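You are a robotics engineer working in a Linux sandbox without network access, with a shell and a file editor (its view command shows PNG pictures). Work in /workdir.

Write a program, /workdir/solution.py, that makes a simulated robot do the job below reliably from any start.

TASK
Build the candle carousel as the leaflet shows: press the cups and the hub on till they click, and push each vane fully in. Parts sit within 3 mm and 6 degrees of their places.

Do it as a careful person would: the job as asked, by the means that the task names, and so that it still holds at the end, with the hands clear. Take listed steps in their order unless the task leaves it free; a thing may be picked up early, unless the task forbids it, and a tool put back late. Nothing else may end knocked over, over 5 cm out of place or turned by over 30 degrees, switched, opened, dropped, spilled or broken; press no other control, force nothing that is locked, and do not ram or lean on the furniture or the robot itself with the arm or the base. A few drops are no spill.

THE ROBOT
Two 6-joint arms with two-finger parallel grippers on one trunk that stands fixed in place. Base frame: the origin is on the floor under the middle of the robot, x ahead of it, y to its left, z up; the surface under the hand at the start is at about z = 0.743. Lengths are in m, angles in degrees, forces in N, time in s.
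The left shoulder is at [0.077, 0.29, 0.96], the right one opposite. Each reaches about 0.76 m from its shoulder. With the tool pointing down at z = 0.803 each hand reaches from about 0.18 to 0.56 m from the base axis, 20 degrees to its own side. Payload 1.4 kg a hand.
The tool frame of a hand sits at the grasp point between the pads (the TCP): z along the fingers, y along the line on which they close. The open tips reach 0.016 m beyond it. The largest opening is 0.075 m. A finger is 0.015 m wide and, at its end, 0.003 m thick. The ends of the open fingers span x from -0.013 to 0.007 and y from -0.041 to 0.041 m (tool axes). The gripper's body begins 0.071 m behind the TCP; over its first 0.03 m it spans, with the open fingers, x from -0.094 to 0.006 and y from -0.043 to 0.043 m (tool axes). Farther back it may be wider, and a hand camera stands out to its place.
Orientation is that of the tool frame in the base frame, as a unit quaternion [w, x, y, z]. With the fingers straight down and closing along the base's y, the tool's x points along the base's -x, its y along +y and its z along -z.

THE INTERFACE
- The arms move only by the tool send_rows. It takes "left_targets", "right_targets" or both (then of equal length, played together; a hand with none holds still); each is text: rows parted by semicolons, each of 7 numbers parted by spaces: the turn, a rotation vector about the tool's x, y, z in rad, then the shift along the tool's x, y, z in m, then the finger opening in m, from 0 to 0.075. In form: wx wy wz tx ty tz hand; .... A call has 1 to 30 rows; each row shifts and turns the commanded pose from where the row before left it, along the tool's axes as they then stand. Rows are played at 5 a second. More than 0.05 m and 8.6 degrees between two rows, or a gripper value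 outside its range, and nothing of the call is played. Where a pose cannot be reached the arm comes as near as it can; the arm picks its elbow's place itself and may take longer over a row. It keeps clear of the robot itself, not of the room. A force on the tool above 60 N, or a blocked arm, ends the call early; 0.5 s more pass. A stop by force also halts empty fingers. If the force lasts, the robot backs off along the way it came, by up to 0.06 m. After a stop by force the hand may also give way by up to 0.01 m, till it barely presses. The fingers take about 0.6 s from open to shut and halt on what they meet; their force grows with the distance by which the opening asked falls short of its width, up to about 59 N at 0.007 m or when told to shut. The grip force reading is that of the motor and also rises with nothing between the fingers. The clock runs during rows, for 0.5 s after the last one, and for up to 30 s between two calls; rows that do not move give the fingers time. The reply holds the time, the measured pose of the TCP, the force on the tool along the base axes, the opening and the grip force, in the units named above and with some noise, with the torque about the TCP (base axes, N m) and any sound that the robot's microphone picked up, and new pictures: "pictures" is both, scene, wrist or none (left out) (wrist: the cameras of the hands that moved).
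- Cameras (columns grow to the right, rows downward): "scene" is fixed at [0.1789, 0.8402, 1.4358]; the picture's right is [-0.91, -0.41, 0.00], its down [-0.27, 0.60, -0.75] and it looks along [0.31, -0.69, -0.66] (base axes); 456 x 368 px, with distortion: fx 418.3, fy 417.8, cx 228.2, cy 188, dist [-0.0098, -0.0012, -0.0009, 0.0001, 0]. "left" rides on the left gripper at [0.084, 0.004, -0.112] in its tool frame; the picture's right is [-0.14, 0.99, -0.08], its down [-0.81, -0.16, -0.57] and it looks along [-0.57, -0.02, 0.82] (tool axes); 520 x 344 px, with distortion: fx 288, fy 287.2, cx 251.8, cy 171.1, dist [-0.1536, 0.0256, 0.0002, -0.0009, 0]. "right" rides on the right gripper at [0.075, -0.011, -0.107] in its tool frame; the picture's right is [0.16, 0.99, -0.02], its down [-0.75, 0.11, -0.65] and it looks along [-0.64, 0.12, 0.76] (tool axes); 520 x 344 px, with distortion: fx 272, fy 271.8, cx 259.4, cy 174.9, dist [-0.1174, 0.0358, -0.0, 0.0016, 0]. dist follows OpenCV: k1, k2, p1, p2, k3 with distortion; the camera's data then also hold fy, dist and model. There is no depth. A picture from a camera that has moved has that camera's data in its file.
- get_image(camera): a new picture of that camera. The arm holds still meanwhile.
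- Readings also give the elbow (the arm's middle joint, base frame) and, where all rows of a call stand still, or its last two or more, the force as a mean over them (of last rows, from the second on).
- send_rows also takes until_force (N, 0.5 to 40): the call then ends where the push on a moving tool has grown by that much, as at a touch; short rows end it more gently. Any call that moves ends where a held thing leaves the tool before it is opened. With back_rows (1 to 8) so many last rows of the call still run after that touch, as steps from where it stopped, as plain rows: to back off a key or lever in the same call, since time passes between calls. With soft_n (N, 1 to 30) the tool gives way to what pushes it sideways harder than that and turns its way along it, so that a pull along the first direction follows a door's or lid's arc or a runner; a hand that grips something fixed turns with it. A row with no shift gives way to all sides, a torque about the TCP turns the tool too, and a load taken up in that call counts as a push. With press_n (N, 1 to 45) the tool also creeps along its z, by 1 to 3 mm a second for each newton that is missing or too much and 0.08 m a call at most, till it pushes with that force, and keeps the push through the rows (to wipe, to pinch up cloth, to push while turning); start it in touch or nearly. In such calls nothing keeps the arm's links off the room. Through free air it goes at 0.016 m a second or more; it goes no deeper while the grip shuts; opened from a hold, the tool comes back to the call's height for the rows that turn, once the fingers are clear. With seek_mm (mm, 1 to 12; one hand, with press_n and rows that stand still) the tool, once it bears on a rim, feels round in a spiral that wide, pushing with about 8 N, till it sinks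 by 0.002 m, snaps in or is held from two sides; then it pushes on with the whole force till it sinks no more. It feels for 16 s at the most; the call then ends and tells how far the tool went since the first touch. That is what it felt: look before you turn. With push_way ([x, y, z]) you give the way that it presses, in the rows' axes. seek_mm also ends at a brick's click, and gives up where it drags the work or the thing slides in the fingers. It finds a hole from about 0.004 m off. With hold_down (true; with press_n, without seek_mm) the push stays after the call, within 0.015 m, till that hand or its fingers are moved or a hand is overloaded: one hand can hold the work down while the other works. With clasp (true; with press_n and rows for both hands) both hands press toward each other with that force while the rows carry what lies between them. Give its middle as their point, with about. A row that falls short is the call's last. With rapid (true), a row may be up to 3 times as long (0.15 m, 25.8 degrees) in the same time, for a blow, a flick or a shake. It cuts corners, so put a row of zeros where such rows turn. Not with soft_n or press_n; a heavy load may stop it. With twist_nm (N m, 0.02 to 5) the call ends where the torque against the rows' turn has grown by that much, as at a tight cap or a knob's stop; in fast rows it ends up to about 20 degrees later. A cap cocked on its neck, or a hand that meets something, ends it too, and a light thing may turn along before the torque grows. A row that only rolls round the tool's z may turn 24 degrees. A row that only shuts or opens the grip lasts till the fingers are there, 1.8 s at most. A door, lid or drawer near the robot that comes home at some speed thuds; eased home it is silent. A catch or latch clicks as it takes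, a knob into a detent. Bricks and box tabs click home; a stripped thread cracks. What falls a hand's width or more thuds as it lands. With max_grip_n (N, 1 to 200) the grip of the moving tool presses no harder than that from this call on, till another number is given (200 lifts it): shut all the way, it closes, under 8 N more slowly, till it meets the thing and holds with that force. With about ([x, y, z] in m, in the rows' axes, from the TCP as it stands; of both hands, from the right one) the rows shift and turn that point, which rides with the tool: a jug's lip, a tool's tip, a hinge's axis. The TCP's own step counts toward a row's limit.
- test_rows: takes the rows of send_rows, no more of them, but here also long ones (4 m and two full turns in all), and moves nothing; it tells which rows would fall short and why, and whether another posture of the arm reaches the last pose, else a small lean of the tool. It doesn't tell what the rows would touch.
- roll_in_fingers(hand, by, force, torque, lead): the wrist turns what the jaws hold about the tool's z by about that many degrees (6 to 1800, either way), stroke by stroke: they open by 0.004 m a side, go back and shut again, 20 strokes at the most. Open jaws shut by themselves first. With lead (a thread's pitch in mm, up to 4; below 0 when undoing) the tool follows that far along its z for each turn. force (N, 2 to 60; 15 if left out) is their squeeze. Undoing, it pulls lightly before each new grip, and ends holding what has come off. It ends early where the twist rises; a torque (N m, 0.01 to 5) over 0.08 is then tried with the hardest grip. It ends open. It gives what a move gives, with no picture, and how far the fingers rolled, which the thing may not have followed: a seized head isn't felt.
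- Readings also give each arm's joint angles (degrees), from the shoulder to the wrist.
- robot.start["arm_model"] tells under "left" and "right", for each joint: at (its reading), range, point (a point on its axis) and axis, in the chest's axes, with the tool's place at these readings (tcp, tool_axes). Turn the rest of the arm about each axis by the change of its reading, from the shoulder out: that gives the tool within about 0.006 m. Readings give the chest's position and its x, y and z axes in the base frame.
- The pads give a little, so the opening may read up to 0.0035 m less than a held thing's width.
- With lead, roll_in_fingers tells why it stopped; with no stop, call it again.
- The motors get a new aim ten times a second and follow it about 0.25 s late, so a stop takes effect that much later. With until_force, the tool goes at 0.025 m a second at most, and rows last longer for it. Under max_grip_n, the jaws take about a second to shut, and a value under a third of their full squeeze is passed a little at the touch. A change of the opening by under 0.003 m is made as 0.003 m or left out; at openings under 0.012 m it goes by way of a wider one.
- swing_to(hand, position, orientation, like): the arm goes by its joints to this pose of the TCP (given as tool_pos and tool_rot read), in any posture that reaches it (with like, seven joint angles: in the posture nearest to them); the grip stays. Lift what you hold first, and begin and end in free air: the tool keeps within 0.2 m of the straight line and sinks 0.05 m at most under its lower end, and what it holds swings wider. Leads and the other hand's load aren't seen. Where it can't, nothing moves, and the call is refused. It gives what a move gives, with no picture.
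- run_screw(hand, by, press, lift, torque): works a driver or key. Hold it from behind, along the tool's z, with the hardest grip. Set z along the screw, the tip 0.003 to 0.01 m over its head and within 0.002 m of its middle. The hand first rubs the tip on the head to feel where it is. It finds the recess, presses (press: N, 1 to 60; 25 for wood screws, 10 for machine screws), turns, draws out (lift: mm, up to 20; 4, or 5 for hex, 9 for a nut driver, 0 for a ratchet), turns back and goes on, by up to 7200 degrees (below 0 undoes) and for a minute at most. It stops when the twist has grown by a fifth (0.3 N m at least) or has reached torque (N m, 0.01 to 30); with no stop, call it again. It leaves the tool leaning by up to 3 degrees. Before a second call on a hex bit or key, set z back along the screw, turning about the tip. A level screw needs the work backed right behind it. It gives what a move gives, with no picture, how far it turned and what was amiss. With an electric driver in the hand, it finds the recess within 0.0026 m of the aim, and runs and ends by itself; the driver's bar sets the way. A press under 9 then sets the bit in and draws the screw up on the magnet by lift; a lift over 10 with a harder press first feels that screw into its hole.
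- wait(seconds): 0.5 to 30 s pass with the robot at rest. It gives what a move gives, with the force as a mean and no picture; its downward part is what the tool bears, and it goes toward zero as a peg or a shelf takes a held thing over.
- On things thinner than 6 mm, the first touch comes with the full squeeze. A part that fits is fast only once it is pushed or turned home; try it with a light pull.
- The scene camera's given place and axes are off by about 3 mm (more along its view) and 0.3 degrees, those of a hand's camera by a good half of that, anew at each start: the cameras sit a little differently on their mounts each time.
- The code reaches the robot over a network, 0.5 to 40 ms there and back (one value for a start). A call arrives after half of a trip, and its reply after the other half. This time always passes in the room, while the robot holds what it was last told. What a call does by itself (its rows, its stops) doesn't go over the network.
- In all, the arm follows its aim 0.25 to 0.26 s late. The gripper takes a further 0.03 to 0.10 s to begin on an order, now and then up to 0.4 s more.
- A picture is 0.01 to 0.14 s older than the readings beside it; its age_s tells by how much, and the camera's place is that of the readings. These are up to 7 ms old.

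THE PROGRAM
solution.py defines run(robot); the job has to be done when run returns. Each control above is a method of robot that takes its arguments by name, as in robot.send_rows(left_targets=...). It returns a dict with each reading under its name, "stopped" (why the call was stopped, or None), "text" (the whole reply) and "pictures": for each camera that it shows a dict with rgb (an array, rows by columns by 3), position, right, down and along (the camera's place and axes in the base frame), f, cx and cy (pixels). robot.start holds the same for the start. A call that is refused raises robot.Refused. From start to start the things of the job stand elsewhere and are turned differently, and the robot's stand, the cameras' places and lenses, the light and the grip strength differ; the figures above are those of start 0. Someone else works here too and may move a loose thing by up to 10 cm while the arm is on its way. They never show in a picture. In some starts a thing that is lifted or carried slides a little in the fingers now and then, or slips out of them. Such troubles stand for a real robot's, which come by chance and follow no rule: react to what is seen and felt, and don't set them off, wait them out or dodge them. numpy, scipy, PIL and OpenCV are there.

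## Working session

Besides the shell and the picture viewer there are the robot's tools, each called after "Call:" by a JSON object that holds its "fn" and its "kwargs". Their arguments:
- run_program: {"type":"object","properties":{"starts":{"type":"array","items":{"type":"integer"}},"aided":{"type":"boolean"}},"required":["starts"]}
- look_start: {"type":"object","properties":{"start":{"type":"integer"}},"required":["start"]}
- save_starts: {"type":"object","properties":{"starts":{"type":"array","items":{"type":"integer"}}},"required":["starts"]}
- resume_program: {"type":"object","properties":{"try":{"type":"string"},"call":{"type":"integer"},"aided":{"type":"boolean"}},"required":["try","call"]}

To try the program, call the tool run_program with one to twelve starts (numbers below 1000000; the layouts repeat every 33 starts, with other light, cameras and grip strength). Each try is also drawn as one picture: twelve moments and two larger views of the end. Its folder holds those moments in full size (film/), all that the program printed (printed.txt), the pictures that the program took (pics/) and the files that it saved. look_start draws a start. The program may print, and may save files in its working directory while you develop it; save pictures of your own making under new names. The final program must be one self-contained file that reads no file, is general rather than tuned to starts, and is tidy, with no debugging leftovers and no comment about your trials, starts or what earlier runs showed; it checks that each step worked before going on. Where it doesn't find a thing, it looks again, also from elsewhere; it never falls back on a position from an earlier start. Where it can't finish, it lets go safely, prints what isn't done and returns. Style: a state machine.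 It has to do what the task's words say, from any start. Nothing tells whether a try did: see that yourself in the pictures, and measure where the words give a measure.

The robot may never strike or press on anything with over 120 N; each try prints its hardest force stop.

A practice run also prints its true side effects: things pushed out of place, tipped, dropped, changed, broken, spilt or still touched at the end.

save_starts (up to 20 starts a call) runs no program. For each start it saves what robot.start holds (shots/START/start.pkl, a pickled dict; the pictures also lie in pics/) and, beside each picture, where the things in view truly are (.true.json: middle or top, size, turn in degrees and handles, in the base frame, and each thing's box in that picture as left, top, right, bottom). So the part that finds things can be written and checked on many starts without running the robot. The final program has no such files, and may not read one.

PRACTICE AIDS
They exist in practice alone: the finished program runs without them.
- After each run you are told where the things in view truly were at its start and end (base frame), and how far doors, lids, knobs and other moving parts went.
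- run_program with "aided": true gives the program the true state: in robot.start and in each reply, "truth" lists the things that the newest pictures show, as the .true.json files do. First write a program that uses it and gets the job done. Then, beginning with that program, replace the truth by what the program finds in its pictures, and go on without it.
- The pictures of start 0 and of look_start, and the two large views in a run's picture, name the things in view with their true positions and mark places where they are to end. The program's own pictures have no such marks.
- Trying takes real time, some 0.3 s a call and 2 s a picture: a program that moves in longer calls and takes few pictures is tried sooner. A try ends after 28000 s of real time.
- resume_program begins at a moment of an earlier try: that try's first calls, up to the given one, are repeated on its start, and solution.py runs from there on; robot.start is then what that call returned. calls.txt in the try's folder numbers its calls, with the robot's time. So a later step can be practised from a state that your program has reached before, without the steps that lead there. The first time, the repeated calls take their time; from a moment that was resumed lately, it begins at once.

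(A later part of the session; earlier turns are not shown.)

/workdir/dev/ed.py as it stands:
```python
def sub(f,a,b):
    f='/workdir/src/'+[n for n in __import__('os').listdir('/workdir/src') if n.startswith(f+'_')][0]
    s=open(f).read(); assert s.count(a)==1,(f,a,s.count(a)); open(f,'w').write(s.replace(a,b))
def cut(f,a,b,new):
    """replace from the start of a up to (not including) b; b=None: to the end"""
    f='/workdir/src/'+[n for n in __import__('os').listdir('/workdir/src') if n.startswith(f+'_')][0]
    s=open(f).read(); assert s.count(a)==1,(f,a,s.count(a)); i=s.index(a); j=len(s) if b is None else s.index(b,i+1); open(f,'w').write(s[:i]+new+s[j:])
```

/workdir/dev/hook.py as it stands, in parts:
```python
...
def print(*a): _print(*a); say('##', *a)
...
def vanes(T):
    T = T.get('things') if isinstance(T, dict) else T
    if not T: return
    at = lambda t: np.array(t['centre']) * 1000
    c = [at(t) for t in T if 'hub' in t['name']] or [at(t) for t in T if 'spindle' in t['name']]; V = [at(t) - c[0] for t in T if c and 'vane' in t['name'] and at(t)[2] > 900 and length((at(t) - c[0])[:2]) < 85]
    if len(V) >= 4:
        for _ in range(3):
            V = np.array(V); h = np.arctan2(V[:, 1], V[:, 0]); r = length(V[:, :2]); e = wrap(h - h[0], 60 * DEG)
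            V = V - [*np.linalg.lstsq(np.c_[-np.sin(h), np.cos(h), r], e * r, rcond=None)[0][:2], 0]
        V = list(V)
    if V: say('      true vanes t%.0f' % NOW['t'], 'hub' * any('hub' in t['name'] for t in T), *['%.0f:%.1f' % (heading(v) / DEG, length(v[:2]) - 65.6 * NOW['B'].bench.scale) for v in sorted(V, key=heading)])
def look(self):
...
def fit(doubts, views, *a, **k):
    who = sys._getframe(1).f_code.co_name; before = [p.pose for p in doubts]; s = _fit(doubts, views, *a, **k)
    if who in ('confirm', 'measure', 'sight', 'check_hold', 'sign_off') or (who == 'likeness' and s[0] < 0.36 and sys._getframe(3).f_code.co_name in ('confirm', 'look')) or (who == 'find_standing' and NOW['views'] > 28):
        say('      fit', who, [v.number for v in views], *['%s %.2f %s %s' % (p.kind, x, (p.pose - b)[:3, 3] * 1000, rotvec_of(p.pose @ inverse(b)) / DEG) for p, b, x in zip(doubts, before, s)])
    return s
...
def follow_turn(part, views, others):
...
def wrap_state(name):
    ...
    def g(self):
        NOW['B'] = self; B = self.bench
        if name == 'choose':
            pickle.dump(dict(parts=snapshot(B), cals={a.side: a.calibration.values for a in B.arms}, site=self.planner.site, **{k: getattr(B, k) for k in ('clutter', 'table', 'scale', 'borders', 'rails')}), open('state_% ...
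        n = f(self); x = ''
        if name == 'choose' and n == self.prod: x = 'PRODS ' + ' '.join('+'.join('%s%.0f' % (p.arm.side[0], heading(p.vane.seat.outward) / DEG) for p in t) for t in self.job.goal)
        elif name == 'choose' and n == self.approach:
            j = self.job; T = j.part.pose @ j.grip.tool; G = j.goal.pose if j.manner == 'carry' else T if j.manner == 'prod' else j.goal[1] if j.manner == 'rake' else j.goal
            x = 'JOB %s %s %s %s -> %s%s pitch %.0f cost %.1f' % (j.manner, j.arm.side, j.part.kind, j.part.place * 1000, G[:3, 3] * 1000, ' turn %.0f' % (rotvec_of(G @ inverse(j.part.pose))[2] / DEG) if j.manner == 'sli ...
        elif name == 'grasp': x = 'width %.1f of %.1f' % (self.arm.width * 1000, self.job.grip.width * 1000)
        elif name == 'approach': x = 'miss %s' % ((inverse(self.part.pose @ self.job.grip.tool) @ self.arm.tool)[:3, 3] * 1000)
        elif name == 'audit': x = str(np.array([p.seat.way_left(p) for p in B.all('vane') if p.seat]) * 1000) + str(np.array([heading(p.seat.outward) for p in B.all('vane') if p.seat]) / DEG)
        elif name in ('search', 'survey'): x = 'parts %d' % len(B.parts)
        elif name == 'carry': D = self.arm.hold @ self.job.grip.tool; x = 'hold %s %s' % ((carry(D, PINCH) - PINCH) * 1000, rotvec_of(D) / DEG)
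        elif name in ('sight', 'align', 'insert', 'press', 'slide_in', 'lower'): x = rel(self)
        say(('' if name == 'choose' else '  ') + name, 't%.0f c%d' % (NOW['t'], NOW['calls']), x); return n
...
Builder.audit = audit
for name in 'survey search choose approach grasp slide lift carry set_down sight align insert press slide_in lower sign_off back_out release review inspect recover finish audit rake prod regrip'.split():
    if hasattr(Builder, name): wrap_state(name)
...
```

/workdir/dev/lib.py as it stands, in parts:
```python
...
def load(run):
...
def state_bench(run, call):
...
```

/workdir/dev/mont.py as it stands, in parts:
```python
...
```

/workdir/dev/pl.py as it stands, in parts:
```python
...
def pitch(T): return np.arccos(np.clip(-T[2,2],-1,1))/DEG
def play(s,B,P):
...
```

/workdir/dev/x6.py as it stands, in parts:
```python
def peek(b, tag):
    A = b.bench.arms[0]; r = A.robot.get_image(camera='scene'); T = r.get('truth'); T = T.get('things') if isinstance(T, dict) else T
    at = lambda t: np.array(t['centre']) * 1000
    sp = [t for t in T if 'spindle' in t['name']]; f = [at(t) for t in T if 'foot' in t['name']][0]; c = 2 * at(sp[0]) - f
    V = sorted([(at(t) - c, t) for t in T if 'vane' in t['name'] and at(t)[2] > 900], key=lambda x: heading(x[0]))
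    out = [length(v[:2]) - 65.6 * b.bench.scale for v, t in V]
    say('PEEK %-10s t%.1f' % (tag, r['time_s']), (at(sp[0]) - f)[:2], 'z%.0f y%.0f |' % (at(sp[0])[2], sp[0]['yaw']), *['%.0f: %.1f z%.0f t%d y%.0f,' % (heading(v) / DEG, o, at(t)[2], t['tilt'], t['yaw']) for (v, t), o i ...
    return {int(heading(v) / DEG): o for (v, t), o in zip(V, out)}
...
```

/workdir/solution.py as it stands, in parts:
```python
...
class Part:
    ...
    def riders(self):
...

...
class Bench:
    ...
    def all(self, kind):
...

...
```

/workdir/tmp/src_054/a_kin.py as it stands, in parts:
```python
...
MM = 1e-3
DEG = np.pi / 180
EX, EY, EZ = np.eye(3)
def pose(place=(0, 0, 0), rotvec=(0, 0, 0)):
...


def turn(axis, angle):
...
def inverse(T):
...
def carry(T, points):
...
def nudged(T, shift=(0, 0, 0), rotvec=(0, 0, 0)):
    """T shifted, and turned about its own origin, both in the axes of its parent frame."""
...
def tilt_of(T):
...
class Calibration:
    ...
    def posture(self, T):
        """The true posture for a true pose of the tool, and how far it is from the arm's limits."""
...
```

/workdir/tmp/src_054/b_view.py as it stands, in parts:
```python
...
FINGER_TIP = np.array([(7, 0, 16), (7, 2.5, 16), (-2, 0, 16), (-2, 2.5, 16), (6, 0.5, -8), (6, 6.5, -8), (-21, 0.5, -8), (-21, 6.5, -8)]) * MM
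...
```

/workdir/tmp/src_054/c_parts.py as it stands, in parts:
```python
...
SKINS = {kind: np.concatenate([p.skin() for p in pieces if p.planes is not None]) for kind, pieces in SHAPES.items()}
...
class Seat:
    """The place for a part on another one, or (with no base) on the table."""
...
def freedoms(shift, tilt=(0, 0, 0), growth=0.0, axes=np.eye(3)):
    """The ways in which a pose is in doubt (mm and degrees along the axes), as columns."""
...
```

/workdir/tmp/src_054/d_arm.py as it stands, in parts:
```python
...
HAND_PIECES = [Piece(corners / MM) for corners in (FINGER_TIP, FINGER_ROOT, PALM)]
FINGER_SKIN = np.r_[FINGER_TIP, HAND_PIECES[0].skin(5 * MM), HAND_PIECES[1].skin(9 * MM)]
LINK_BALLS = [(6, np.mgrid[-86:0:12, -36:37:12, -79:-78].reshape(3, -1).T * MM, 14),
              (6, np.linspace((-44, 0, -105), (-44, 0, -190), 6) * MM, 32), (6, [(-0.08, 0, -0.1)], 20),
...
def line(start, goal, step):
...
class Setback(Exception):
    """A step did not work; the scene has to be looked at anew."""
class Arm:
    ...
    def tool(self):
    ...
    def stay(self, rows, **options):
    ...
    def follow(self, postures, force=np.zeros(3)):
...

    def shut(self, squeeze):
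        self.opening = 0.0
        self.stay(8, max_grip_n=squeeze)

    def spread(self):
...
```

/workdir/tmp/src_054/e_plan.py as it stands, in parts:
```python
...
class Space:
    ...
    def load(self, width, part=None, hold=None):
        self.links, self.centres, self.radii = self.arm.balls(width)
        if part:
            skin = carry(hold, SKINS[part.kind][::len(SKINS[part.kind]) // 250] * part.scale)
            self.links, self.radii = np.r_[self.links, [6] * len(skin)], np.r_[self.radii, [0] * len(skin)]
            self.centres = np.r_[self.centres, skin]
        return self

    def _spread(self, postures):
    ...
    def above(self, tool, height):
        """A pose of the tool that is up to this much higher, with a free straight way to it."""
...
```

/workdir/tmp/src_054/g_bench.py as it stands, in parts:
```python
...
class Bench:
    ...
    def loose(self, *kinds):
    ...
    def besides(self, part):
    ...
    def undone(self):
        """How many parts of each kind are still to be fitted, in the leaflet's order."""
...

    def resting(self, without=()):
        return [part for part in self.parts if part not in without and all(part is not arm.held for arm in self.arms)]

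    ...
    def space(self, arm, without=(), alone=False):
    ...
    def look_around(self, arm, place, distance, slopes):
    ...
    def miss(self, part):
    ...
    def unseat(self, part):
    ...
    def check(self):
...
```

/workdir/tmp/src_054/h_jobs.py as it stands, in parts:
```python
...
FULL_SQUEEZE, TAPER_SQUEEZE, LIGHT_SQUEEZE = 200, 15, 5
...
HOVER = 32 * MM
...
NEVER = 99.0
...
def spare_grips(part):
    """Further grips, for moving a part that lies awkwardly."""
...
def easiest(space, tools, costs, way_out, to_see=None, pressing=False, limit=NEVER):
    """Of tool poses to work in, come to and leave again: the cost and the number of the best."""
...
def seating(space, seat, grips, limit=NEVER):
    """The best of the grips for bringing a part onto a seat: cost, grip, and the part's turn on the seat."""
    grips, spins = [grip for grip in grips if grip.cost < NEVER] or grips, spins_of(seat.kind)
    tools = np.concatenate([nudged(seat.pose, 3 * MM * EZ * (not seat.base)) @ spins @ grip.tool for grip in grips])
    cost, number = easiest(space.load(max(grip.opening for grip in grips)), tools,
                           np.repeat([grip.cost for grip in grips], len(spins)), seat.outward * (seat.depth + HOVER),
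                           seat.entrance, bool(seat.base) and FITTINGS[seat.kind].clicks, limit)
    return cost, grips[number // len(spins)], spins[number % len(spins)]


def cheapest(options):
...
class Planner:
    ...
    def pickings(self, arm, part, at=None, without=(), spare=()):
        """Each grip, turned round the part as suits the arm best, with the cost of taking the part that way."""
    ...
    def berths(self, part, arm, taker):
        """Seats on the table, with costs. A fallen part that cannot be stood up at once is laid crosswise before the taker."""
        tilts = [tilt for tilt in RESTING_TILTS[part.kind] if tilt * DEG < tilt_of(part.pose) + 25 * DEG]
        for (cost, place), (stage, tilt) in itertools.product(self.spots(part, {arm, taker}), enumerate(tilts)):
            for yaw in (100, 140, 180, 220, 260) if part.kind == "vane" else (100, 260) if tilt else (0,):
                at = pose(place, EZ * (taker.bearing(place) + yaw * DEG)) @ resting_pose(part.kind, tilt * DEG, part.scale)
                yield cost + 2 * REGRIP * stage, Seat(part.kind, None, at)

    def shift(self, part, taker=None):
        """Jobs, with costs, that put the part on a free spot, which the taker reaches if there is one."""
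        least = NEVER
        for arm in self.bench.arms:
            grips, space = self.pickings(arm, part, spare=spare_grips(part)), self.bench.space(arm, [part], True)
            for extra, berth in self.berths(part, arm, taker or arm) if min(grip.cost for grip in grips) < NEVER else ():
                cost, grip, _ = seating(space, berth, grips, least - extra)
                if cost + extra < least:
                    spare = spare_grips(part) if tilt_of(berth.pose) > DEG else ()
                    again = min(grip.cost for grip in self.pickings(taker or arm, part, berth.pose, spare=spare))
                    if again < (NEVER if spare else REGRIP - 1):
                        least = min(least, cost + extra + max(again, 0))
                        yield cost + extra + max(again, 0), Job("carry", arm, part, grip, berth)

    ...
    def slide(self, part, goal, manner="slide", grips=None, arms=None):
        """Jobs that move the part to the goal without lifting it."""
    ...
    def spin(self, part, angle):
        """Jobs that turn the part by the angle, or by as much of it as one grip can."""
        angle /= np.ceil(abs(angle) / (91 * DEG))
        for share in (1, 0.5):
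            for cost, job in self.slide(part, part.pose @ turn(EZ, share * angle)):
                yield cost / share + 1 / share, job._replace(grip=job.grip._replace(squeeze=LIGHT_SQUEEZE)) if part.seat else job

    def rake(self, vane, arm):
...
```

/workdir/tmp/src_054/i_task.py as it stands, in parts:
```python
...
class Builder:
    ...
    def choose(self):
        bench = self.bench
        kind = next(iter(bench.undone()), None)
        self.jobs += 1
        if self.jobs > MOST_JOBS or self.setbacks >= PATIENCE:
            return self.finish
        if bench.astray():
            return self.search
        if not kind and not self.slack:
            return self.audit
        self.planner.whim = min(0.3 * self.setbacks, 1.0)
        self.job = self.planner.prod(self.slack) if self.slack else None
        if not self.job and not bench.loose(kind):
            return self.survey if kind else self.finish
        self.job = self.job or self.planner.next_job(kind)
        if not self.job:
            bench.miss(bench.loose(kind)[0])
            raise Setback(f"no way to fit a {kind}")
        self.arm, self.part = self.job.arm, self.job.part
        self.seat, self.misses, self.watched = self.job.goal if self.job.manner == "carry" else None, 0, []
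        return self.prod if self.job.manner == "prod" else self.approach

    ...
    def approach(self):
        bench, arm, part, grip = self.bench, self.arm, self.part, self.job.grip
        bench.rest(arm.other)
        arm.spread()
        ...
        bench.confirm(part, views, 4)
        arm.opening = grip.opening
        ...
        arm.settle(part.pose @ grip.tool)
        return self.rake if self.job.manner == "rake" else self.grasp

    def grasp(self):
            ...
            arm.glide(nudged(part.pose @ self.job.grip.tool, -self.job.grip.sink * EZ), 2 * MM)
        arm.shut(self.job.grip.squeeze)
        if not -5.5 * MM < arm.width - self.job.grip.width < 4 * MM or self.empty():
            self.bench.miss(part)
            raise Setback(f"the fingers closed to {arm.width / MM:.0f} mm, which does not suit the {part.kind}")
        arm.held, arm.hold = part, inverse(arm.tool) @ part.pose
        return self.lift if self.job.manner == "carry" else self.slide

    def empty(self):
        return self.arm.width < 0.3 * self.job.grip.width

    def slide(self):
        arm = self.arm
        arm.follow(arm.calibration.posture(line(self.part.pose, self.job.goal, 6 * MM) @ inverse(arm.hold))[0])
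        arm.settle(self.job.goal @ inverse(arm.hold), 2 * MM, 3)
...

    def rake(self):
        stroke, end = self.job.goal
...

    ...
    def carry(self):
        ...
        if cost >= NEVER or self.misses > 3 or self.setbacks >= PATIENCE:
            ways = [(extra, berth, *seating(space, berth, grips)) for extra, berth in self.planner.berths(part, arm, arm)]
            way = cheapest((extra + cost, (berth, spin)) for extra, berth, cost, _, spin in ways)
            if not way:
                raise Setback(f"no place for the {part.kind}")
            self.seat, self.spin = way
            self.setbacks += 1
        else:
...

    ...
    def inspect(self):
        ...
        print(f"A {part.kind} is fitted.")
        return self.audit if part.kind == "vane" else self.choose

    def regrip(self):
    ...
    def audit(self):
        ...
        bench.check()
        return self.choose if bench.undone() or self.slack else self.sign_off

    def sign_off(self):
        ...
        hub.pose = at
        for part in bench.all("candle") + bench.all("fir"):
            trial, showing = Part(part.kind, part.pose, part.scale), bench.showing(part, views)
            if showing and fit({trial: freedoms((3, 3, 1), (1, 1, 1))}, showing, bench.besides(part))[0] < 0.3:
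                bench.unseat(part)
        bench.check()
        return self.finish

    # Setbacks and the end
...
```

```bash
cd /workdir && python - <<'E'
s=open('dev/x6.py').read()
s=s.replace("r['time_s']","NOW['t']")
s=s.replace("""    A = b.bench.arms[0]; r = A.robot.get_image(camera='scene'); T = r.get('truth'); T = T.get('things') if isinstance(T, dict) else T
    at = lambda t: np.array(t['centre']) * 1000
""","""    A = b.bench.arms[0]; T = []; at = lambda t: np.array(t['centre']) * 1000
    for cam in ('scene', 'left', 'right'):
        U = A.robot.get_image(camera=cam).get('truth'); U = U.get('things') if isinstance(U, dict) else U
        T += [u for u in U if all(u['centre'] != t['centre'] for t in T)]
        if sum('vane' in t['name'] and at(t)[2] > 900 for t in T) >= len(b.bench.all('hub')[0].riders()) and any('spindle' in t['name'] for t in T): break
    for n in ('spindle', 'foot'):
        NOW[n] = ([t for t in T if n in t['name']] + [NOW.get(n)])[0]; T.append(NOW[n])
""")
open('dev/x6.py','w').write(s)
E
cat src/*.py dev/hook.py dev/x6.py > solution.py
```

```text
(no output)
```

Call:
{"fn": "resume_program", "kwargs": {"try": "054_start114", "call": 1340, "aided": true}}

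```text
start 114: the program ran to its end; ended at 1940 s after 146 calls; force stops 0; side effects: none; picture: runs/056_start114/film.png
truly, at the start (base frame, m): carousel foot middle [0.496, -0.032, 0.784], turned -96.0 degrees; carousel spindle middle [0.662, -0.305, 0.852], turned -133.0 degrees; little fir middle [0.515, -0.246, 0.777], turned 162.0 degrees; little fir middle [0.39, 0.227, 0.777], turned -177.0 degrees; little fir middle [0.734, 0.314, 0.777], turned 92.0 degrees; red candle middle [0.672, -0.022, 0.781], turned 115.0 degrees; red candle middle [0.308, 0.289, 0.781], turned -119.0 degrees; red candle middle [0.317, -0.271, 0.781], turned 62.0 degrees; red candle middle [0.372, -0.462, 0.781], turned 26.0 degrees; fan vane middle [0.464, 0.307, 0.761], turned -88.0 degrees; fan vane middle [0.527, 0.309, 0.761], turned -88.0 degrees; fan vane middle [0.59, 0.311, 0.761], turned -88.0 degrees; fan vane middle [0.467, 0.171, 0.761], turned -88.0 degrees; fan vane middle [0.531, 0.173, 0.761], turned -88.0 degrees; fan vane middle [0.594, 0.174, 0.761], turned -88.0 degrees; candle cup middle [0.318, -0.003, 0.76], turned 19.0 degrees
truly, at the end (base frame, m): carousel foot middle [0.402, -0.119, 0.784], turned -62.0 degrees; carousel spindle middle [0.402, -0.119, 0.878], turned -70.0 degrees; little fir middle [0.437, -0.147, 0.812], turned 153.0 degrees; little fir middle [0.41, -0.074, 0.812], turned 55.0 degrees; red candle middle [0.43, -0.028, 0.814], turned 113.0 degrees; red candle middle [0.312, -0.091, 0.814], turned -150.0 degrees; red candle middle [0.492, -0.147, 0.814], turned 45.0 degrees; fan vane middle [0.463, 0.307, 0.761], turned -88.0 degrees; fan vane middle [0.526, 0.309, 0.761], turned -88.0 degrees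; fan vane middle [0.589, 0.311, 0.761], turned -88.0 degrees; fan vane middle [0.323, -0.134, 0.98], turned -169.0 degrees; fan vane middle [0.377, -0.192, 0.982], turned -109.0 degrees; fan vane middle [0.352, -0.062, 0.982], turned 131.0 degrees; candle cup middle [0.312, -0.091, 0.779], turned -2.0 degrees; candle cup middle [0.43, -0.028, 0.778], turned -64.0 degrees; candle cup middle [0.492, -0.147, 0.778], turned -60.0 degrees
```

```bash
cd /workdir; grep "PEEK\|POKE\|HOLD\|!!" runs/056_start114/dev.txt | cut -c1-170
```

```text
PEEK sync       t0.0 [0. 0.] z878 y-66 | -165: 3.9 z982 t145 y-165, -105: 5.8 z982 t35 y-105,
POKE left 136 [[(0, 0), (0, 0), (15, 0)], [], [], []]
PEEK rows       t1810.5 [0. 0.] z878 y-67 | -166: 4.6 z982 t145 y-165, -106: 6.1 z982 t35 y-106, 134: 1.3 z983 t35 y135,
PEEK wait       t1811.5 [0. 0.] z878 y-67 | -166: 4.6 z982 t145 y-165, -106: 6.1 z982 t35 y-106, 135: 2.0 z983 t35 y135,
PEEK wait       t1812.5 [0. 0.] z878 y-67 | -166: 4.6 z982 t145 y-165, -106: 6.1 z982 t35 y-106, 135: 2.0 z983 t35 y135,
PEEK wait       t1813.5 [0. 0.] z878 y-67 | -166: 4.6 z982 t145 y-165, -106: 6.1 z982 t35 y-106, 135: 2.0 z983 t35 y135,
PEEK away       t1815.6 [0. 0.] z878 y-67 | -166: 4.6 z982 t145 y-165, -106: 6.1 z982 t35 y-106, 135: 2.0 z983 t35 y135,
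PEEK sync       t1815.6 [0. 0.] z878 y-67 | -166: 4.6 z982 t145 y-165, -106: 6.1 z982 t35 y-106, 135: 2.0 z983 t35 y135,
POKE right -165 [[(0, 0), (0, 0)], [(15, 0)], [], [], []]
PEEK rows       t1828.0 [1. 0.] z878 y-67 | -166: -0.5 z985 t145 y-165, -105: 5.8 z983 t34 y-106, 133: 1.4 z983 t36 y134,
PEEK rows       t1828.8 [0. 0.] z878 y-67 | -166: 1.4 z983 t145 y-166, -106: 6.3 z982 t35 y-106, 134: 4.2 z983 t35 y134,
PEEK wait       t1829.8 [0. 0.] z878 y-67 | -166: 3.6 z983 t145 y-166, -106: 6.3 z982 t35 y-106, 134: 5.6 z982 t35 y134,
PEEK wait       t1830.8 [0. 0.] z878 y-67 | -166: 4.6 z982 t145 y-166, -106: 6.3 z982 t35 y-106, 135: 6.3 z982 t35 y134,
PEEK wait       t1831.8 [0. 0.] z878 y-67 | -166: 5.6 z982 t145 y-166, -106: 6.3 z982 t35 y-106, 134: 7.0 z982 t35 y134,
PEEK away       t1833.9 [0. 0.] z878 y-67 | -166: 7.7 z982 t145 y-166, -105: 7.0 z982 t35 y-106, 134: 9.8 z981 t35 y134,
PEEK sync       t1833.9 [0. 0.] z878 y-67 | -166: 7.7 z982 t145 y-166, -105: 7.0 z982 t35 y-106, 134: 9.8 z981 t35 y134,
POKE left 135 [[(0, 0), (0, 0)], [(3, -1), (6, -3)], [(9, -6)], [(15, -8)], [], []]
PEEK rows       t1844.7 [ 1. -1.] z878 y-67 | -166: 7.7 z982 t146 y-166, -105: 7.0 z982 t34 y-106, 134: 0.6 z985 t35 y135,
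PEEK rows       t1845.7 [ 1. -1.] z878 y-68 | -167: 9.4 z982 t146 y-167, -107: 6.6 z981 t34 y-107, 133: 1.4 z984 t35 y133,
PEEK rows       t1846.5 [ 0. -1.] z878 y-68 | -167: 9.2 z981 t146 y-168, -106: 6.3 z981 t35 y-107, 133: 0.7 z984 t35 y133,
PEEK rows       t1847.2 [0. 0.] z878 y-69 | -168: 10.2 z981 t145 y-168, -108: 6.9 z982 t35 y-108, 132: 1.4 z983 t35 y132,
PEEK wait       t1848.2 [0. 0.] z878 y-69 | -168: 10.2 z981 t145 y-168, -108: 6.9 z982 t35 y-108, 132: 2.8 z983 t35 y132,
PEEK wait       t1849.2 [0. 0.] z878 y-69 | -168: 10.2 z981 t145 y-168, -108: 6.9 z982 t35 y-108, 133: 3.5 z982 t35 y132,
PEEK away       t1851.3 [0. 0.] z878 y-69 | -168: 10.2 z981 t145 y-168, -108: 6.9 z982 t35 y-108, 133: 3.5 z982 t35 y132,
PEEK sync       t1851.3 [0. 0.] z878 y-69 | -168: 10.2 z981 t145 y-168, -108: 6.9 z982 t35 y-108, 133: 3.5 z982 t35 y132,
POKE left -167 [[(0, 0), (0, 0), (15, 0)], [], [], []]
PEEK rows       t1857.6 [0. 0.] z878 y-69 | -168: 1.9 z983 t145 y-167, -108: 6.9 z982 t35 y-108, 133: 4.9 z982 t35 y132,
PEEK wait       t1858.6 [0. 0.] z878 y-68 | -167: 3.1 z983 t145 y-167, -108: 6.9 z982 t35 y-108, 133: 6.3 z982 t35 y132,
PEEK wait       t1859.6 [0. 0.] z878 y-68 | -167: 4.1 z982 t145 y-167, -107: 7.9 z982 t35 y-108, 133: 6.3 z982 t35 y133,
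PEEK wait       t1860.6 [0. 0.] z878 y-68 | -167: 4.1 z982 t145 y-167, -107: 7.9 z982 t35 y-108, 133: 6.3 z982 t35 y133,
PEEK away       t1862.7 [0. 0.] z878 y-68 | -167: 4.1 z982 t145 y-167, -107: 7.9 z982 t35 y-108, 133: 6.3 z982 t35 y133,
PEEK sync       t1862.7 [0. 0.] z878 y-68 | -167: 4.1 z982 t145 y-167, -107: 7.9 z982 t35 y-108, 133: 6.3 z982 t35 y133,
POKE left 133 [[(0, 0), (0, 0), (15, 0)], [], [], []]
PEEK rows       t1868.8 [0. 0.] z878 y-69 | -168: 3.9 z982 t145 y-168, -108: 7.2 z982 t35 y-108, 132: 1.4 z983 t35 y132,
PEEK wait       t1869.8 [0. 0.] z878 y-69 | -168: 5.9 z982 t145 y-168, -108: 7.2 z982 t35 y-108, 132: 2.8 z983 t35 y132,
PEEK wait       t1870.8 [0. 0.] z878 y-69 | -168: 5.9 z982 t145 y-168, -108: 7.2 z982 t35 y-108, 132: 3.6 z983 t35 y132,
PEEK wait       t1871.8 [0. 0.] z878 y-69 | -168: 5.9 z982 t145 y-168, -108: 7.2 z982 t35 y-108, 132: 3.6 z983 t35 y132,
PEEK away       t1874.0 [0. 0.] z878 y-69 | -168: 5.9 z982 t145 y-168, -108: 7.2 z982 t35 y-108, 132: 3.6 z983 t35 y132,
PEEK sync       t1874.0 [0. 0.] z878 y-69 | -168: 5.9 z982 t145 y-168, -108: 7.2 z982 t35 y-108, 132: 3.6 z983 t35 y132,
HOLD 5 0
PEEK shut       t1889.1 [0. 0.] z878 y-69 | -168: 7.0 z982 t145 y-168, -108: 7.2 z982 t35 y-108, 132: 4.3 z983 t35 y132,
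PEEK wait       t1890.1 [0. 0.] z878 y-69 | -168: 10.0 z981 t145 y-168, -108: 8.2 z982 t35 y-108, 132: 5.0 z982 t35 y132,
PEEK open       t1891.1 [0. 0.] z878 y-69 | -168: 11.0 z981 t145 y-169, -108: 7.2 z982 t35 y-108, 132: 5.7 z982 t35 y132,
PEEK away       t1893.2 [0. 0.] z878 y-69 | -168: 11.0 z981 t145 y-169, -108: 7.2 z982 t35 y-108, 132: 5.7 z982 t35 y132,
PEEK sync       t1893.2 [0. 0.] z878 y-69 | -168: 11.0 z981 t145 y-169, -108: 7.2 z982 t35 y-108, 132: 5.7 z982 t35 y132,
POKE left -168 [[(0, 0), (0, 0), (15, 0)], [], [], []]
PEEK rows       t1905.3 [0. 0.] z878 y-69 | -168: 1.9 z983 t145 y-168, -108: 8.2 z982 t35 y-108, 132: 7.1 z982 t35 y132,
PEEK wait       t1906.3 [0. 0.] z878 y-69 | -168: 2.9 z983 t145 y-168, -108: 8.2 z982 t35 y-108, 132: 8.5 z982 t35 y132,
PEEK wait       t1907.3 [0. 0.] z878 y-69 | -168: 3.9 z982 t145 y-168, -108: 8.2 z982 t35 y-108, 132: 8.5 z982 t35 y132,
PEEK wait       t1908.3 [0. 0.] z878 y-69 | -168: 3.9 z982 t145 y-168, -108: 8.2 z982 t35 y-108, 132: 8.5 z982 t35 y132,
PEEK away       t1910.4 [0. 0.] z878 y-69 | -168: 3.9 z982 t145 y-168, -108: 8.2 z982 t35 y-108, 132: 8.5 z982 t35 y132,
PEEK sync       t1910.4 [0. 0.] z878 y-69 | -168: 3.9 z982 t145 y-168, -108: 8.2 z982 t35 y-108, 132: 8.5 z982 t35 y132,
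POKE left 132 [[(0, 0), (0, 0), (15, 0)], [], [], []]
PEEK rows       t1916.9 [0. 0.] z878 y-70 | -169: 4.7 z982 t145 y-169, -109: 7.6 z982 t35 y-109, 131: 1.5 z983 t35 y131,
PEEK wait       t1917.9 [0. 0.] z878 y-70 | -169: 5.7 z982 t145 y-169, -109: 7.6 z982 t35 y-109, 131: 2.9 z983 t35 y131,
PEEK wait       t1918.9 [0. 0.] z878 y-70 | -169: 5.7 z982 t145 y-169, -109: 7.6 z982 t35 y-109, 132: 3.6 z983 t35 y131,
PEEK wait       t1919.9 [0. 0.] z878 y-70 | -169: 5.7 z982 t145 y-169, -109: 7.6 z982 t35 y-109, 132: 3.6 z983 t35 y131,
PEEK away       t1922.1 [0. 0.] z878 y-70 | -169: 5.7 z982 t145 y-169, -109: 7.6 z982 t35 y-109, 132: 3.6 z983 t35 y131,
PEEK sync       t1922.1 [0. 0.] z878 y-70 | -169: 5.7 z982 t145 y-169, -109: 7.6 z982 t35 y-109, 132: 3.6 z983 t35 y131,
HOLD 30 0
PEEK shut       t1936.4 [0. 1.] z878 y-70 | -168: 9.0 z981 t145 y-169, -109: 9.4 z982 t35 y-109, 132: 4.3 z982 t35 y131,
PEEK wait       t1937.4 [0. 1.] z878 y-70 | -169: 11.9 z980 t145 y-169, -109: 9.4 z982 t35 y-109, 132: 4.3 z982 t35 y131,
PEEK open       t1938.3 [0. 0.] z878 y-70 | -169: 11.7 z980 t145 y-169, -109: 8.5 z982 t35 y-109, 131: 7.2 z982 t35 y131,
PEEK away       t1940.4 [0. 0.] z878 y-70 | -169: 11.7 z980 t145 y-169, -109: 8.5 z982 t35 y-109, 131: 7.2 z982 t35 y131,
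```

```bash
cd /workdir
sed -n 496,552p runs/054_start113/dev.txt | cut -c1-170; cat src/f_find.py | sed -n 95,194p
```

```text
choose t1071 c831 JOB carry right fir [760.8 -58.8 752.1] -> [390.  190.  750.2] pitch 68 cost 3.7
      fit confirm [185] fir 0.73 [-0.7 -1.1 -0.3] [ 0.  0. -0.]
      fit confirm [185, 186] fir 0.77 [-0.9  0.4  0.3] [ 0.  0. -0.]
      fit confirm [185, 186, 187] fir 0.78 [-0.3 -0.1  0.2] [ 0.  0. -0.]
  approach t1109 c846 miss [ 1.1  0.5 -0.2]
  grasp t1113 c847 width 18.0 of 17.2
  lift t1116 c849 
      fit check_hold [188] fir 0.82 [-1.7  0.5  0.5] [-0.9  1.2  0. ]
      fit check_hold [188] fir 0.80 [-3.5 -0.2  0.4] [-1.4  2.6  0.1]
      fit check_hold [188] fir 0.25 [ 7.5  4.4 15.7] [-0.5  1.  -0.2]
      fit check_hold [188] fir 0.15 [-12.8  -5.6  26.4] [  2.9 -19.5  -0.6]
## Setback in 'carry': no place for the fir
  recover t1120 c854 
      fit check_hold [189] fir 0.80 [-0.8  0.   0.1] [-0.1  0.  -0.1]
      fit check_hold [189] fir 0.80 [-0.9  0.   0.2] [-0.1  0.  -0.1]
      fit check_hold [189] fir 0.25 [-2.5 -0.7 16.1] [-4.8 12.5  0.5]
      fit check_hold [189] fir 0.19 [-6.6 -2.4 24.3] [  7.1 -19.9   0.7]
## Setback in 'carry': no place for the fir
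  recover t1124 c859 
      fit check_hold [190] fir 0.82 [-0.2 -0.2 -0.3] [ 0.1  0.2 -0.1]
      fit check_hold [190] fir 0.82 [-0.3 -0.2 -0.3] [ 0.1  0.2 -0.1]
      fit check_hold [190] fir 0.23 [-1.7 -1.  11. ] [ 1.2 -4.4  0.1]
      fit check_hold [190] fir 0.17 [10.9  4.5  2.7] [ 0.9 -2.6 -0. ]
## Setback in 'carry': no place for the fir
  recover t1127 c864 
      fit check_hold [191] fir 0.80 [-0.6 -0.1 -0.1] [-0.3  1.2 -0.1]
      fit check_hold [191] fir 0.81 [-0.7 -0.1 -0.2] [-0.4  1.3 -0. ]
      fit check_hold [191] fir 0.16 [ 5.1  1.4 13.7] [-2.4  6.8  0. ]
      fit check_hold [191] fir 0.11 [ 8.3  1.2 22.8] [  5.1 -20.8   0.1]
## Setback in 'carry': no place for the fir
  recover t1131 c869 
      fit check_hold [192] fir 0.76 [2.5 0.6 0.1] [ 0.3 -2.   0.4]
      fit check_hold [192] fir 0.79 [3.9 1.  0.2] [ 0.7 -2.9  0.5]
      fit check_hold [192] fir 0.21 [ 3.9  1.3 14.1] [-1.9  6.   0.2]
      fit check_hold [192] fir 0.13 [ 7.9 -0.  15.9] [ 1.6  1.4 -0.3]
  carry t1140 c873 hold [-3.8  0.9  0.3] [ 0.1  0.3 -0.8]
      fit check_hold [193] fir 0.77 [-0.   0.3 -0. ] [ 0.3 -0.2 -0.1]
      fit check_hold [193] fir 0.77 [-0.1  0.3 -0. ] [ 0.3 -0.1 -0.1]
      fit check_hold [193] fir 0.22 [-0.5  0.1 13.3] [-0.3  5.4  0.2]
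      fit check_hold [193] fir 0.15 [-11.1  -0.8  26.2] [ -3.5 -23.2  -0.4]
  set_down t1145 c879 
  release t1149 c881 
      fit confirm [194, 195] fir 0.76 [ 6.1 -0.9  1.4] [0. 0. 0.]
  review t1161 c887 
choose t1161 c887 JOB slide left spindle [440.6 -81.5 776.3] -> [440.6 -81.5 776.3] turn 15 pitch 30 cost 0.1
      fit confirm [] spindle 0.00 [0. 0. 0.] [-0.  0. -0.]
      fit confirm [196] spindle 0.82 [ 3.6  1.6 -2.5] [-0.   0.  -1.4]
      fit confirm [196, 197] spindle 0.84 [ 0.  -0.2 -1.2] [-0.   0.  -1.9]
  approach t1185 c896 miss [-0.3 -0.7  0.8]
  grasp t1188 c897 width 17.7 of 18.2
  slide t1192 c901 
  release t1197 c903 
      turn spindle 7.0
      fit confirm [198, 199] spindle 0.83 [2.1 0.5 2. ] [-0.   0.  -4.3]
  review t1203 c908 
choose t1203 c908 JOB carry right fir [ 506.1 -350.9  751.6] -> [476.3 -53.  784.4] pitch 5 cost 1.2
      fit confirm [200] fir 0.68 [-0.9  0.2 -0.3] [0. 0. 0.]
                seen &= ~other.hides(points, view.eye)
            brass = np.where(seen, yellowness(sample(view.colour, pixels)), 1.0).reshape(len(turns), -1).T.ravel()
            brass = ndimage.white_tophat(brass, 15 if part.kind == "foot" else 25, mode="wrap")
            votes += (np.minimum(brass, 0.2).reshape(len(pins), -1).T * seen.reshape(len(turns), -1)).sum(1)
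        part.pose = part.pose @ turn(EZ, turns[ndimage.gaussian_filter1d(votes, 1.5, mode="wrap").argmax()])


def likeness(kind, at, scale, views, others=()):
    """How well the pictures show a part of this kind in about this pose, from 0 to 1."""
    return fit({Part(kind, at, scale): freedoms((1, 1, 1), (1, 1, 1))}, views, others)[0]


def turn_by_rider(part, seat, views, others):
    """Turn the part so that the seat comes under the rider that shows best on its circle. Tells whether one showed."""
    radius = length((seat.pose[:3, 3] - part.place)[:2])
    circle = part.pose @ turn(EZ, np.arange(0, 2 * np.pi, 12 * MM / radius)) @ inverse(part.pose) @ seat.pose
    riders = [Part(seat.kind, at, part.scale) for at in circle]
    scores = [fit({rider: freedoms((1, 4, 1), axes=rider.pose[:3, :3])}, views, others)[0] for rider in riders]
    if max(scores) > 0.42:
        angle = heading(riders[np.argmax(scores)].place - part.place) - heading(seat.pose[:3, 3] - part.place)
        part.pose = part.pose @ turn(EZ, wrap(angle, 2 * np.pi / FITTINGS[seat.kind].count))
    return max(scores) > 0.42


def follow_turn(part, views, others):
    """Find the turn of a part that carries others; their places tell its like sides apart."""
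    others = [other for other in others if other not in part.family()]
    seats = [seat for seat in part.seats if len(FITTINGS[seat.kind].places) > 1]
    taken = np.array([seat.part is not None for seat in seats])
    if part.kind == "hub" or not taken.any() or not turn_by_rider(part, seats[0], views, [part, *others]):
        find_turn(part, views, others)
    if 0 < taken.sum() < len(seats):
        shown = np.array([likeness(seat.kind, seat.pose, part.scale, views, [part, *others]) for seat in seats])
        merits = [np.roll(taken, k) @ np.maximum(shown, 0.3) + 0.15 * (k == 0) for k in range(len(seats))]
        part.pose = part.pose @ turn(EZ, np.argmax(merits) * 2 * np.pi / len(seats))


def nearest_views(views, place, count=7):
    seeing = [view for view in views if sample(view.free, view.project(place + ring([0, 2, 4], 0.01))).max() > 8]
    return sorted(seeing, key=lambda view: length(view.eye - place))[:count]


def overlap(part, others):
    tree = cKDTree(part.skin()[::5, :2])
    return any((tree.query(other.skin()[::9, :2], distance_upper_bound=3 * MM)[0] < 1).mean() > 0.3
               or (cKDTree(other.skin()[::3, :2]).query(part.middle()[:2])[0] < 4 * MM) for other in others)


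def find_standing(kind, count, overview, floor, scale, known):
    """Up to count parts of a kind that stand at this height, apart from the known things."""
    found = []
    doubt = freedoms((6, 6, 7), growth=0.04) if scale is None else freedoms((2, 2, 1.5), (0, 0, 2 * (kind == "vane")))
    guesses = (Part(kind, at, scale or 1.0) for at in overview.guesses(kind, floor, scale or 1.0))
    for part in itertools.islice((part for part in guesses if not overlap(part, known)), count + 4):
        views = nearest_views(overview.views, part.middle())
        if kind != "hub":
            fit({part: doubt}, views, known)
        find_turn(part, views, known)
        found.append((fit({part: freedoms((1, 1, 1), (0, 0, 2), 0.01 * (scale is None))}, views, known)[0], part))
    chosen = []
    for score, part in sorted(found, key=lambda pair: -pair[0]):
        if score > 0.42 and len(chosen) < count and not overlap(part, chosen):
            chosen.append(part)
    return chosen


def find_strayed(kind, overview, floor, scale, known, seats):
    """Where a part may have come to rest, in any of its ways, on the table, on other things or in a seat; the likeliest first."""
    def apart(part, others):
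        return all(length((other.middle() - part.middle())[:2]) > 16 * MM for other in others if other.kind == kind)

    def score(part, count, *doubts):
        views = nearest_views(overview.views, part.middle(), count)
        shares = [fit({part: freedoms([doubt] * 3, [2 * doubt] * 3)}, views, known)[0] for doubt in doubts]
        return shares[-1] * (len(views) > 1 and apart(part, known))

    tries = [Part(kind, nudged(seat.pose, out * seat.outward), scale) for seat in seats for out in (0, 10 * MM)]
    for height, tilt in itertools.product(floor + np.array([0, 16, 32]) * MM, RESTING_TILTS[kind]):
        rest = resting_pose(kind, tilt * DEG, scale) if tilt else np.eye(4)
        places = (at for at in overview.guesses(kind, height, scale, tilt > 0) if apart(Part(kind, at @ rest, scale), known))
        yaws = np.arange(0, 360, 30) if tilt % 180 else (0, 20, 40) if kind == "hub" else (0,)
        tries += [Part(kind, at @ turn(EZ, yaw * DEG) @ rest, scale) for at in itertools.islice(places, 4) for yaw in yaws]
    tries.sort(key=lambda part: -score(part, 3, 4))
    found = []
    for share, part in sorted(((score(part, 6, 3, 1), part) for part in tries[:10]), key=lambda pair: -pair[0]):
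        if share > 0.42 and apart(part, found):
            if tilt_of(part.pose) < 6 * DEG:
                part.pose = pose(part.middle(), EZ * heading(part.pose[:3, 0])) @ pose(-SKINS[kind].mean(0) * scale)
            found.append(part)
    return found


def follow_creep(vane, views, others):
    """Find how far a fitted vane has crept out of its slot; it droops the more, the farther. Tells how well it shows."""
    seat, across = vane.seat, np.cross(EZ, vane.seat.outward)
    tries = [Part("vane", nudged(seat.pose, out * MM * seat.outward, across / (23 - out)), vane.scale) for out in (0, 4, 8, 12)]
    others = [other for other in others if other is not vane]
    shares = [fit({trial: freedoms((2.5, 1, 1), (2, 2, 2), axes=seat.pose[:3, :3])}, views, others)[0] for trial in tries]
    vane.pose = tries[np.argmax(shares)].pose
    return max(shares)
```

```bash
cd /workdir/dev && cat > _e.py <<'E'
from ed import *
sub('d','''FINGER_SKIN = np.r_[FINGER_TIP, HAND_PIECES[0].skin(5 * MM), HAND_PIECES[1].skin(9 * MM)]
''','''ROOT_SKIN = HAND_PIECES[1].skin(9 * MM)
FINGER_SKIN = np.r_[FINGER_TIP, HAND_PIECES[0].skin(5 * MM), ROOT_SKIN]
''')
sub('e','''        if part:
            skin = carry(hold, SKINS[part.kind][::len(SKINS[part.kind]) // 250] * part.scale)
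            self.links, self.radii = np.r_[self.links, [6] * len(skin)], np.r_[self.radii, [0] * len(skin)]
            self.centres = np.r_[self.centres, skin]
        return self
''','''        return self.add(carry(hold, SKINS[part.kind][::len(SKINS[part.kind]) // 250] * part.scale)) if part else self

    def add(self, points):
        """Let further points ride with the tool."""
        self.links, self.radii = np.r_[self.links, [6] * len(points)], np.r_[self.radii, [0] * len(points)]
        self.centres = np.r_[self.centres, points]
        return self
''')
sub('h','''    cost, number = easiest(space.load(max(grip.opening for grip in grips)), tools,
                           np.repeat([grip.cost for grip in grips], len(spins)), seat.outward * (seat.depth + HOVER),
''','''    shut = ROOT_SKIN[ROOT_SKIN[:, 2] < -20 * MM] + EY * min(grip.width for grip in grips) / 2
    space.load(max(grip.opening for grip in grips)).add(np.r_[shut, shut * (1, -1, 1)])
    cost, number = easiest(space, tools, np.repeat([grip.cost for grip in grips], len(spins)), seat.outward * (seat.depth + HOVER),
''')
sub('h','''if tilt * DEG < tilt_of(part.pose) + 25 * DEG]''','''if tilt * DEG < tilt_of(part.pose) + 25 * DEG or part is arm.held]''')
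sub('h','''            for cost, job in self.slide(part, part.pose @ turn(EZ, share * angle)):
                yield cost / share + 1 / share, job._replace(grip=job.grip._replace(squeeze=LIGHT_SQUEEZE)) if part.seat else job
''','''            for cost, job in self.slide(part, part.pose @ turn(EZ, share * angle), "twirl" if part.seat else "slide"):
                yield cost / share + 1 / share, job
''')
sub('d','''    def shut(self, squeeze):
        self.opening = 0.0
        self.stay(8, max_grip_n=squeeze)
''','''    def shut(self, squeeze, rows=8):
        self.opening = 0.0
        self.stay(rows, max_grip_n=squeeze)
''')
sub('i','''        return self.rake if self.job.manner == "rake" else self.grasp
''','''        return {"rake": self.rake, "twirl": self.twirl}.get(self.job.manner, self.grasp)
''')
cut('i','''        arm.shut(self.job.grip.squeeze)
        if not -5.5''','''    def empty(self)''','''        arm.shut(self.job.grip.squeeze)
        self.take()
        return self.lift if self.job.manner == "carry" else self.slide

    def take(self):
        """Make sure that the fingers have closed on the part."""
        arm, part = self.arm, self.part
        if not -5.5 * MM < arm.width - self.job.grip.width < 4 * MM or self.empty():
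            self.bench.miss(part)
            raise Setback(f"the fingers closed to {arm.width / MM:.0f} mm, which does not suit the {part.kind}")
        arm.held, arm.hold = part, inverse(arm.tool) @ part.pose

''')
sub('i','''    def rake(self):''','''    def twirl(self):
        """Turn the spindle by a light and brief grip, since fitted vanes creep outward while it is touched."""
        arm = self.arm
        arm.shut(LIGHT_SQUEEZE, 1)
        self.take()
        arm.follow(arm.calibration.posture(line(self.part.pose, self.job.goal, 20 * MM)[1:] @ inverse(arm.hold))[0])
        return self.release

    def rake(self):''')
sub('i','''            ways = [(extra, berth, *seating(space, berth, grips)) for extra, berth in self.planner.berths(part, arm, arm)]
            way = cheapest((extra + cost, (berth, spin)) for extra, berth, cost, _, spin in ways)
            if not way:
                raise Setback(f"no place for the {part.kind}")
            self.seat, self.spin = way
''','''            self.seat, self.spin = self.planner.way_down(space, grips)
''')
sub('h','''    def shift(self, part, taker=None):''','''    def way_down(self, space, grips):
        """A berth for the part in the hand, and its turn there. If the hand has no room over the table, it lets go a little above."""
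        arm = space.arm
        for drop in (0, 4 * MM, 9 * MM):
            berths = [(extra, Seat(berth.kind, None, nudged(berth.pose, drop * EZ))) for extra, berth in self.berths(arm.held, arm, arm)]
            ways = [(extra, berth, *seating(space, berth, grips)) for extra, berth in berths]
            way = cheapest((extra + cost, (berth, spin)) for extra, berth, cost, _, spin in ways if drop or tilt_of(berth.pose) < DEG)
            if way:
                return way
        raise Setback(f"no place for the {arm.held.kind}")

    def shift(self, part, taker=None):''')
sub('i','''        return self.audit if part.kind == "vane" else self.choose
''','''        return self.audit if part.kind == "vane" else self.roll_call if bench.next_kind() == "hub" else self.choose
''')
sub('i','''kind = next(iter(bench.undone()), None)''','''kind = bench.next_kind()''')
sub('g','''    def resting(self''','''    def next_kind(self):
        return next(iter(self.undone()), None)

    def resting(self''')
cut('i','''        return self.choose if bench.undone() or self.slack else self.sign_off''','''        for part in bench.all("candle")''','''        return self.choose if bench.undone() or self.slack else self.roll_call

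    def roll_call(self):
        """Make sure that the candles and firs still stand in their seats, before the fan is built over them and after."""
        bench, foot = self.bench, self.bench.foot
        views = [view for arm in bench.arms for view in bench.look_around(arm, foot.place + 0.06 * EZ, 0.3, (35, 35))]
        hubs = [(hub, hub.pose) for hub in bench.all("hub")]
        fit({foot: freedoms((8, 8, 1), (0, 0, 4))}, views, bench.besides(foot))
        follow_turn(bench.all("spindle")[0], views, bench.parts)
        for hub, hub.pose in hubs:
            pass
''')
sub('i','''        for hub, hub.pose in hubs:
            pass
''','''        for hub, at in hubs:
            hub.pose = at
''')
sub('i','''                bench.unseat(part)
        bench.check()
        return self.finish
''','''                bench.unseat(part)
        bench.check()
        return self.choose if bench.undone() else self.finish
''')
E
python _e.py; sed -i "s/'check_hold', 'sign_off'/'check_hold', 'roll_call'/; s/lower sign_off back_out/lower roll_call twirl back_out/; s/if j.manner == 'slide' else ''/if j.manner in ('slide', 'twirl') else ''/" hook.py
cat > q.py <<'E'
from lib import *
from pl import play
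for c in (1570,1598,1628):
    B,P=state_bench('054_start118',c); P.whim=0.3; play(c,B,P)
E
OMP_NUM_THREADS=1 python q.py
```

```text
Still running in the background as job /tmp/bash_jobs.1000/84450d41913f (pid 17639).
```

```bash
cat /tmp/bash_jobs.1000/84450d41913f/stdout | cut -c1-600; kill -- -17639; cd /workdir/dev; cat > q.py <<'E'
from lib import *
from pl import pitch
B,P=state_bench('054_start118',1598); P.whim=0.3
f=B.loose('fir')[0]; print(f.pose, tilt_of(f.pose)/DEG, B.table)
for arm in B.arms:
    G=P.pickings(arm,f,spare=spare_grips(f)); print(arm.side,[(round(pitch(g.tool)),round(pitch(f.pose@g.tool)),round(float(g.cost),1),round(g.width*1000)) for g in G if g.cost<NEVER])
    sp=B.space(arm,[f],True)
    for e,b in P.berths(f,arm,arm):
        t=time.time(); c,g,s=seating(sp,b,G); print('  ',round(e,1),b.pose[:3,3],round(tilt_of(b.pose)/DEG),round(c,1),round(pitch(g.tool)), min(g.cost for g in P.pickings(arm,f,b.pose)) if c<NEVER else '', round(time.time()-t,1))
        if e>3 and tilt_of(b.pose)<DEG: break
E
OMP_NUM_THREADS=1 timeout 500 python q.py
```

```text
[[-0.14 -0.81  0.57  0.3 ]
 [-0.22  0.58  0.78  0.08]
 [-0.96 -0.02 -0.26  0.76]
 [ 0.    0.    0.    1.  ]] 105.23866044316496 0.7445991328721042
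left [(68, 37, 1.1, 27), (148, 43, 4.9, 27), (140, 35, 3.8, 27), (132, 27, 3.4, 27), (124, 24, 4.6, 27), (116, 18, 4.3, 27), (108, 16, 4.4, 27), (100, 17, 4.3, 27), (92, 21, 4.6, 27), (84, 21, 2.9, 27), (76, 29, 3.2, 27), (68, 37, 3.5, 27), (68, 37, 3.4, 27), (76, 29, 2.9, 27), (84, 21, 3.0, 27), (92, 13, 2.8, 27), (100, 5, 2.8, 27), (108, 3, 2.9, 27), (116, 11, 3.5, 27), (124, 24, 4.7, 27), (132, 30, 5.8, 27)]
   0.6 [0.31 0.09 0.74] 0 99.0 68  0.0
   5.6 [0.3  0.07 0.76] 105 1.5 68 0.8856295224654627 0.2
   5.6 [0.33 0.1  0.76] 105 3.3 108 3.3921739326793894 0.2
   1.1 [0.31 0.14 0.74] 0 99.0 68  0.0
   6.1 [0.3  0.12 0.76] 105 1.5 68 0.7651631011202977 0.2
   6.1 [0.32 0.16 0.76] 105 2.6 68 2.476847758454784 0.2
   1.3 [0.36 0.07 0.74] 0 99.0 68  0.0
   6.3 [0.35 0.05 0.76] 105 1.8 68 2.299462391759951 0.2
   6.3 [0.38 0.08 0.76] 105 1.8 68 2.5505689736681307 0.2
   1.3 [0.39 0.42 0.74] 0 99.0 68  0.0
   6.3 [0.4  0.4  0.76] 105 1.5 68 0.86504772181728 0.1
   6.3 [0.39 0.44 0.76] 105 1.6 68 1.7478307572372203 0.2
   1.3 [0.29 0.04 0.74] 0 99.0 68  0.0
   6.3 [0.28 0.02 0.76] 105 1.5 68 0.9884264772806075 0.2
   6.3 [0.31 0.05 0.76] 105 3.6 132 99.0 0.3
   1.5 [0.47 0.06 0.74] 0 99.0 68  0.1
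   6.5 [0.46 0.04 0.76] 105 2.2 68 2.4522671946064407 0.2
   6.5 [0.48 0.08 0.76] 105 3.3 108 99.0 0.4
   1.6 [0.31 0.19 0.74] 0 99.0 68  0.0
   6.6 [0.3  0.17 0.76] 105 1.5 68 0.7707585840556123 0.2
   6.6 [0.32 0.21 0.76] 105 1.4 68 0.8544676194495211 0.2
   1.6 [0.52 0.05 0.74] 0 99.0 68  0.1
   6.6 [0.51 0.03 0.76] 105 2.7 68 1.9603940091251917 0.2
   6.6 [0.53 0.07 0.76] 105 3.3 108 99.0 0.3
right [(108, 3, 2.8, 27), (116, 11, 2.8, 27), (124, 19, 2.8, 27), (132, 27, 2.6, 27), (140, 35, 2.8, 27), (148, 43, 2.8, 27), (156, 51, 2.8, 27)]
   0.0 [ 0.48 -0.31  0.74] 0 99.0 108  0.0
   5.0 [ 0.48 -0.33  0.76] 105 3.0 108 99.0 0.3
   5.0 [ 0.48 -0.29  0.76] 105 3.1 108 0.9362829403874356 0.2
   0.0 [ 0.47 -0.36  0.74] 0 99.0 108  0.0
   5.0 [ 0.47 -0.38  0.76] 105 3.0 108 2.5688356520141973 0.3
   5.0 [ 0.48 -0.34  0.76] 105 3.1 108 0.9164626110794691 0.2
   0.0 [0.29 0.08 0.74] 0 99.0 108  0.0
   5.0 [0.31 0.07 0.76] 105 3.1 108 99.0 0.2
   5.0 [0.27 0.09 0.76] 105 3.1 108 99.0 0.3
   0.2 [ 0.43 -0.33  0.74] 0 99.0 108  0.0
   5.2 [ 0.43 -0.35  0.76] 105 3.0 108 99.0 0.3
   5.2 [ 0.44 -0.31  0.76] 105 3.0 108 0.7706065194566158 0.3
   0.2 [ 0.53 -0.3   0.74] 0 99.0 108  0.0
   5.2 [ 0.53 -0.32  0.76] 105 3.1 108 99.0 0.3
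   5.2 [ 0.53 -0.28  0.76] 105 3.1 108 0.9232512392395744 0.2
   0.2 [ 0.42 -0.38  0.74] 0 99.0 108  0.0
   5.2 [ 0.42 -0.4   0.76] 105 3.0 108 2.4151450313131146 0.3
   5.2 [ 0.43 -0.36  0.76] 105 3.0 108 0.7902696323336251 0.2
   0.3 [0.29 0.13 0.74] 0 99.0 108  0.0
   5.3 [0.31 0.12 0.76] 105 3.1 108 99.0 0.2
   5.3 [0.27 0.14 0.76] 105 3.1 108 99.0 0.2
   0.5 [ 0.56 -0.26  0.74] 0 99.0 108  0.0
   5.5 [ 0.57 -0.28  0.76] 105 3.1 108 99.0 0.2
   5.5 [ 0.56 -0.24  0.76] 105 3.1 108 0.8324758822315108 0.2
```

```bash
cd /workdir/dev; ls -t | head -40; grep -l "resting_pose" *.py; cat pd.py 2>/dev/null
```

```text
q.py
hook.py
_e.py
x6.py
tw.py
lib.py
tq.py
tf.py
tv2.py
tt.py
tv.py
_t.py
ce4.py
ce3.py
ce2.py
ce.py
pnp.py
ve.py
pl.py
cf.py
au.py
_q.py
x5.py
mv.py
vv.py
x4.py
pp.py
mont.py
pf.py
sr.py
ff.py
drops.py
x3.py
pk.py
x1.py
pv.py
p4.py
x2.py
r3.py
r2.py
pf.py
```

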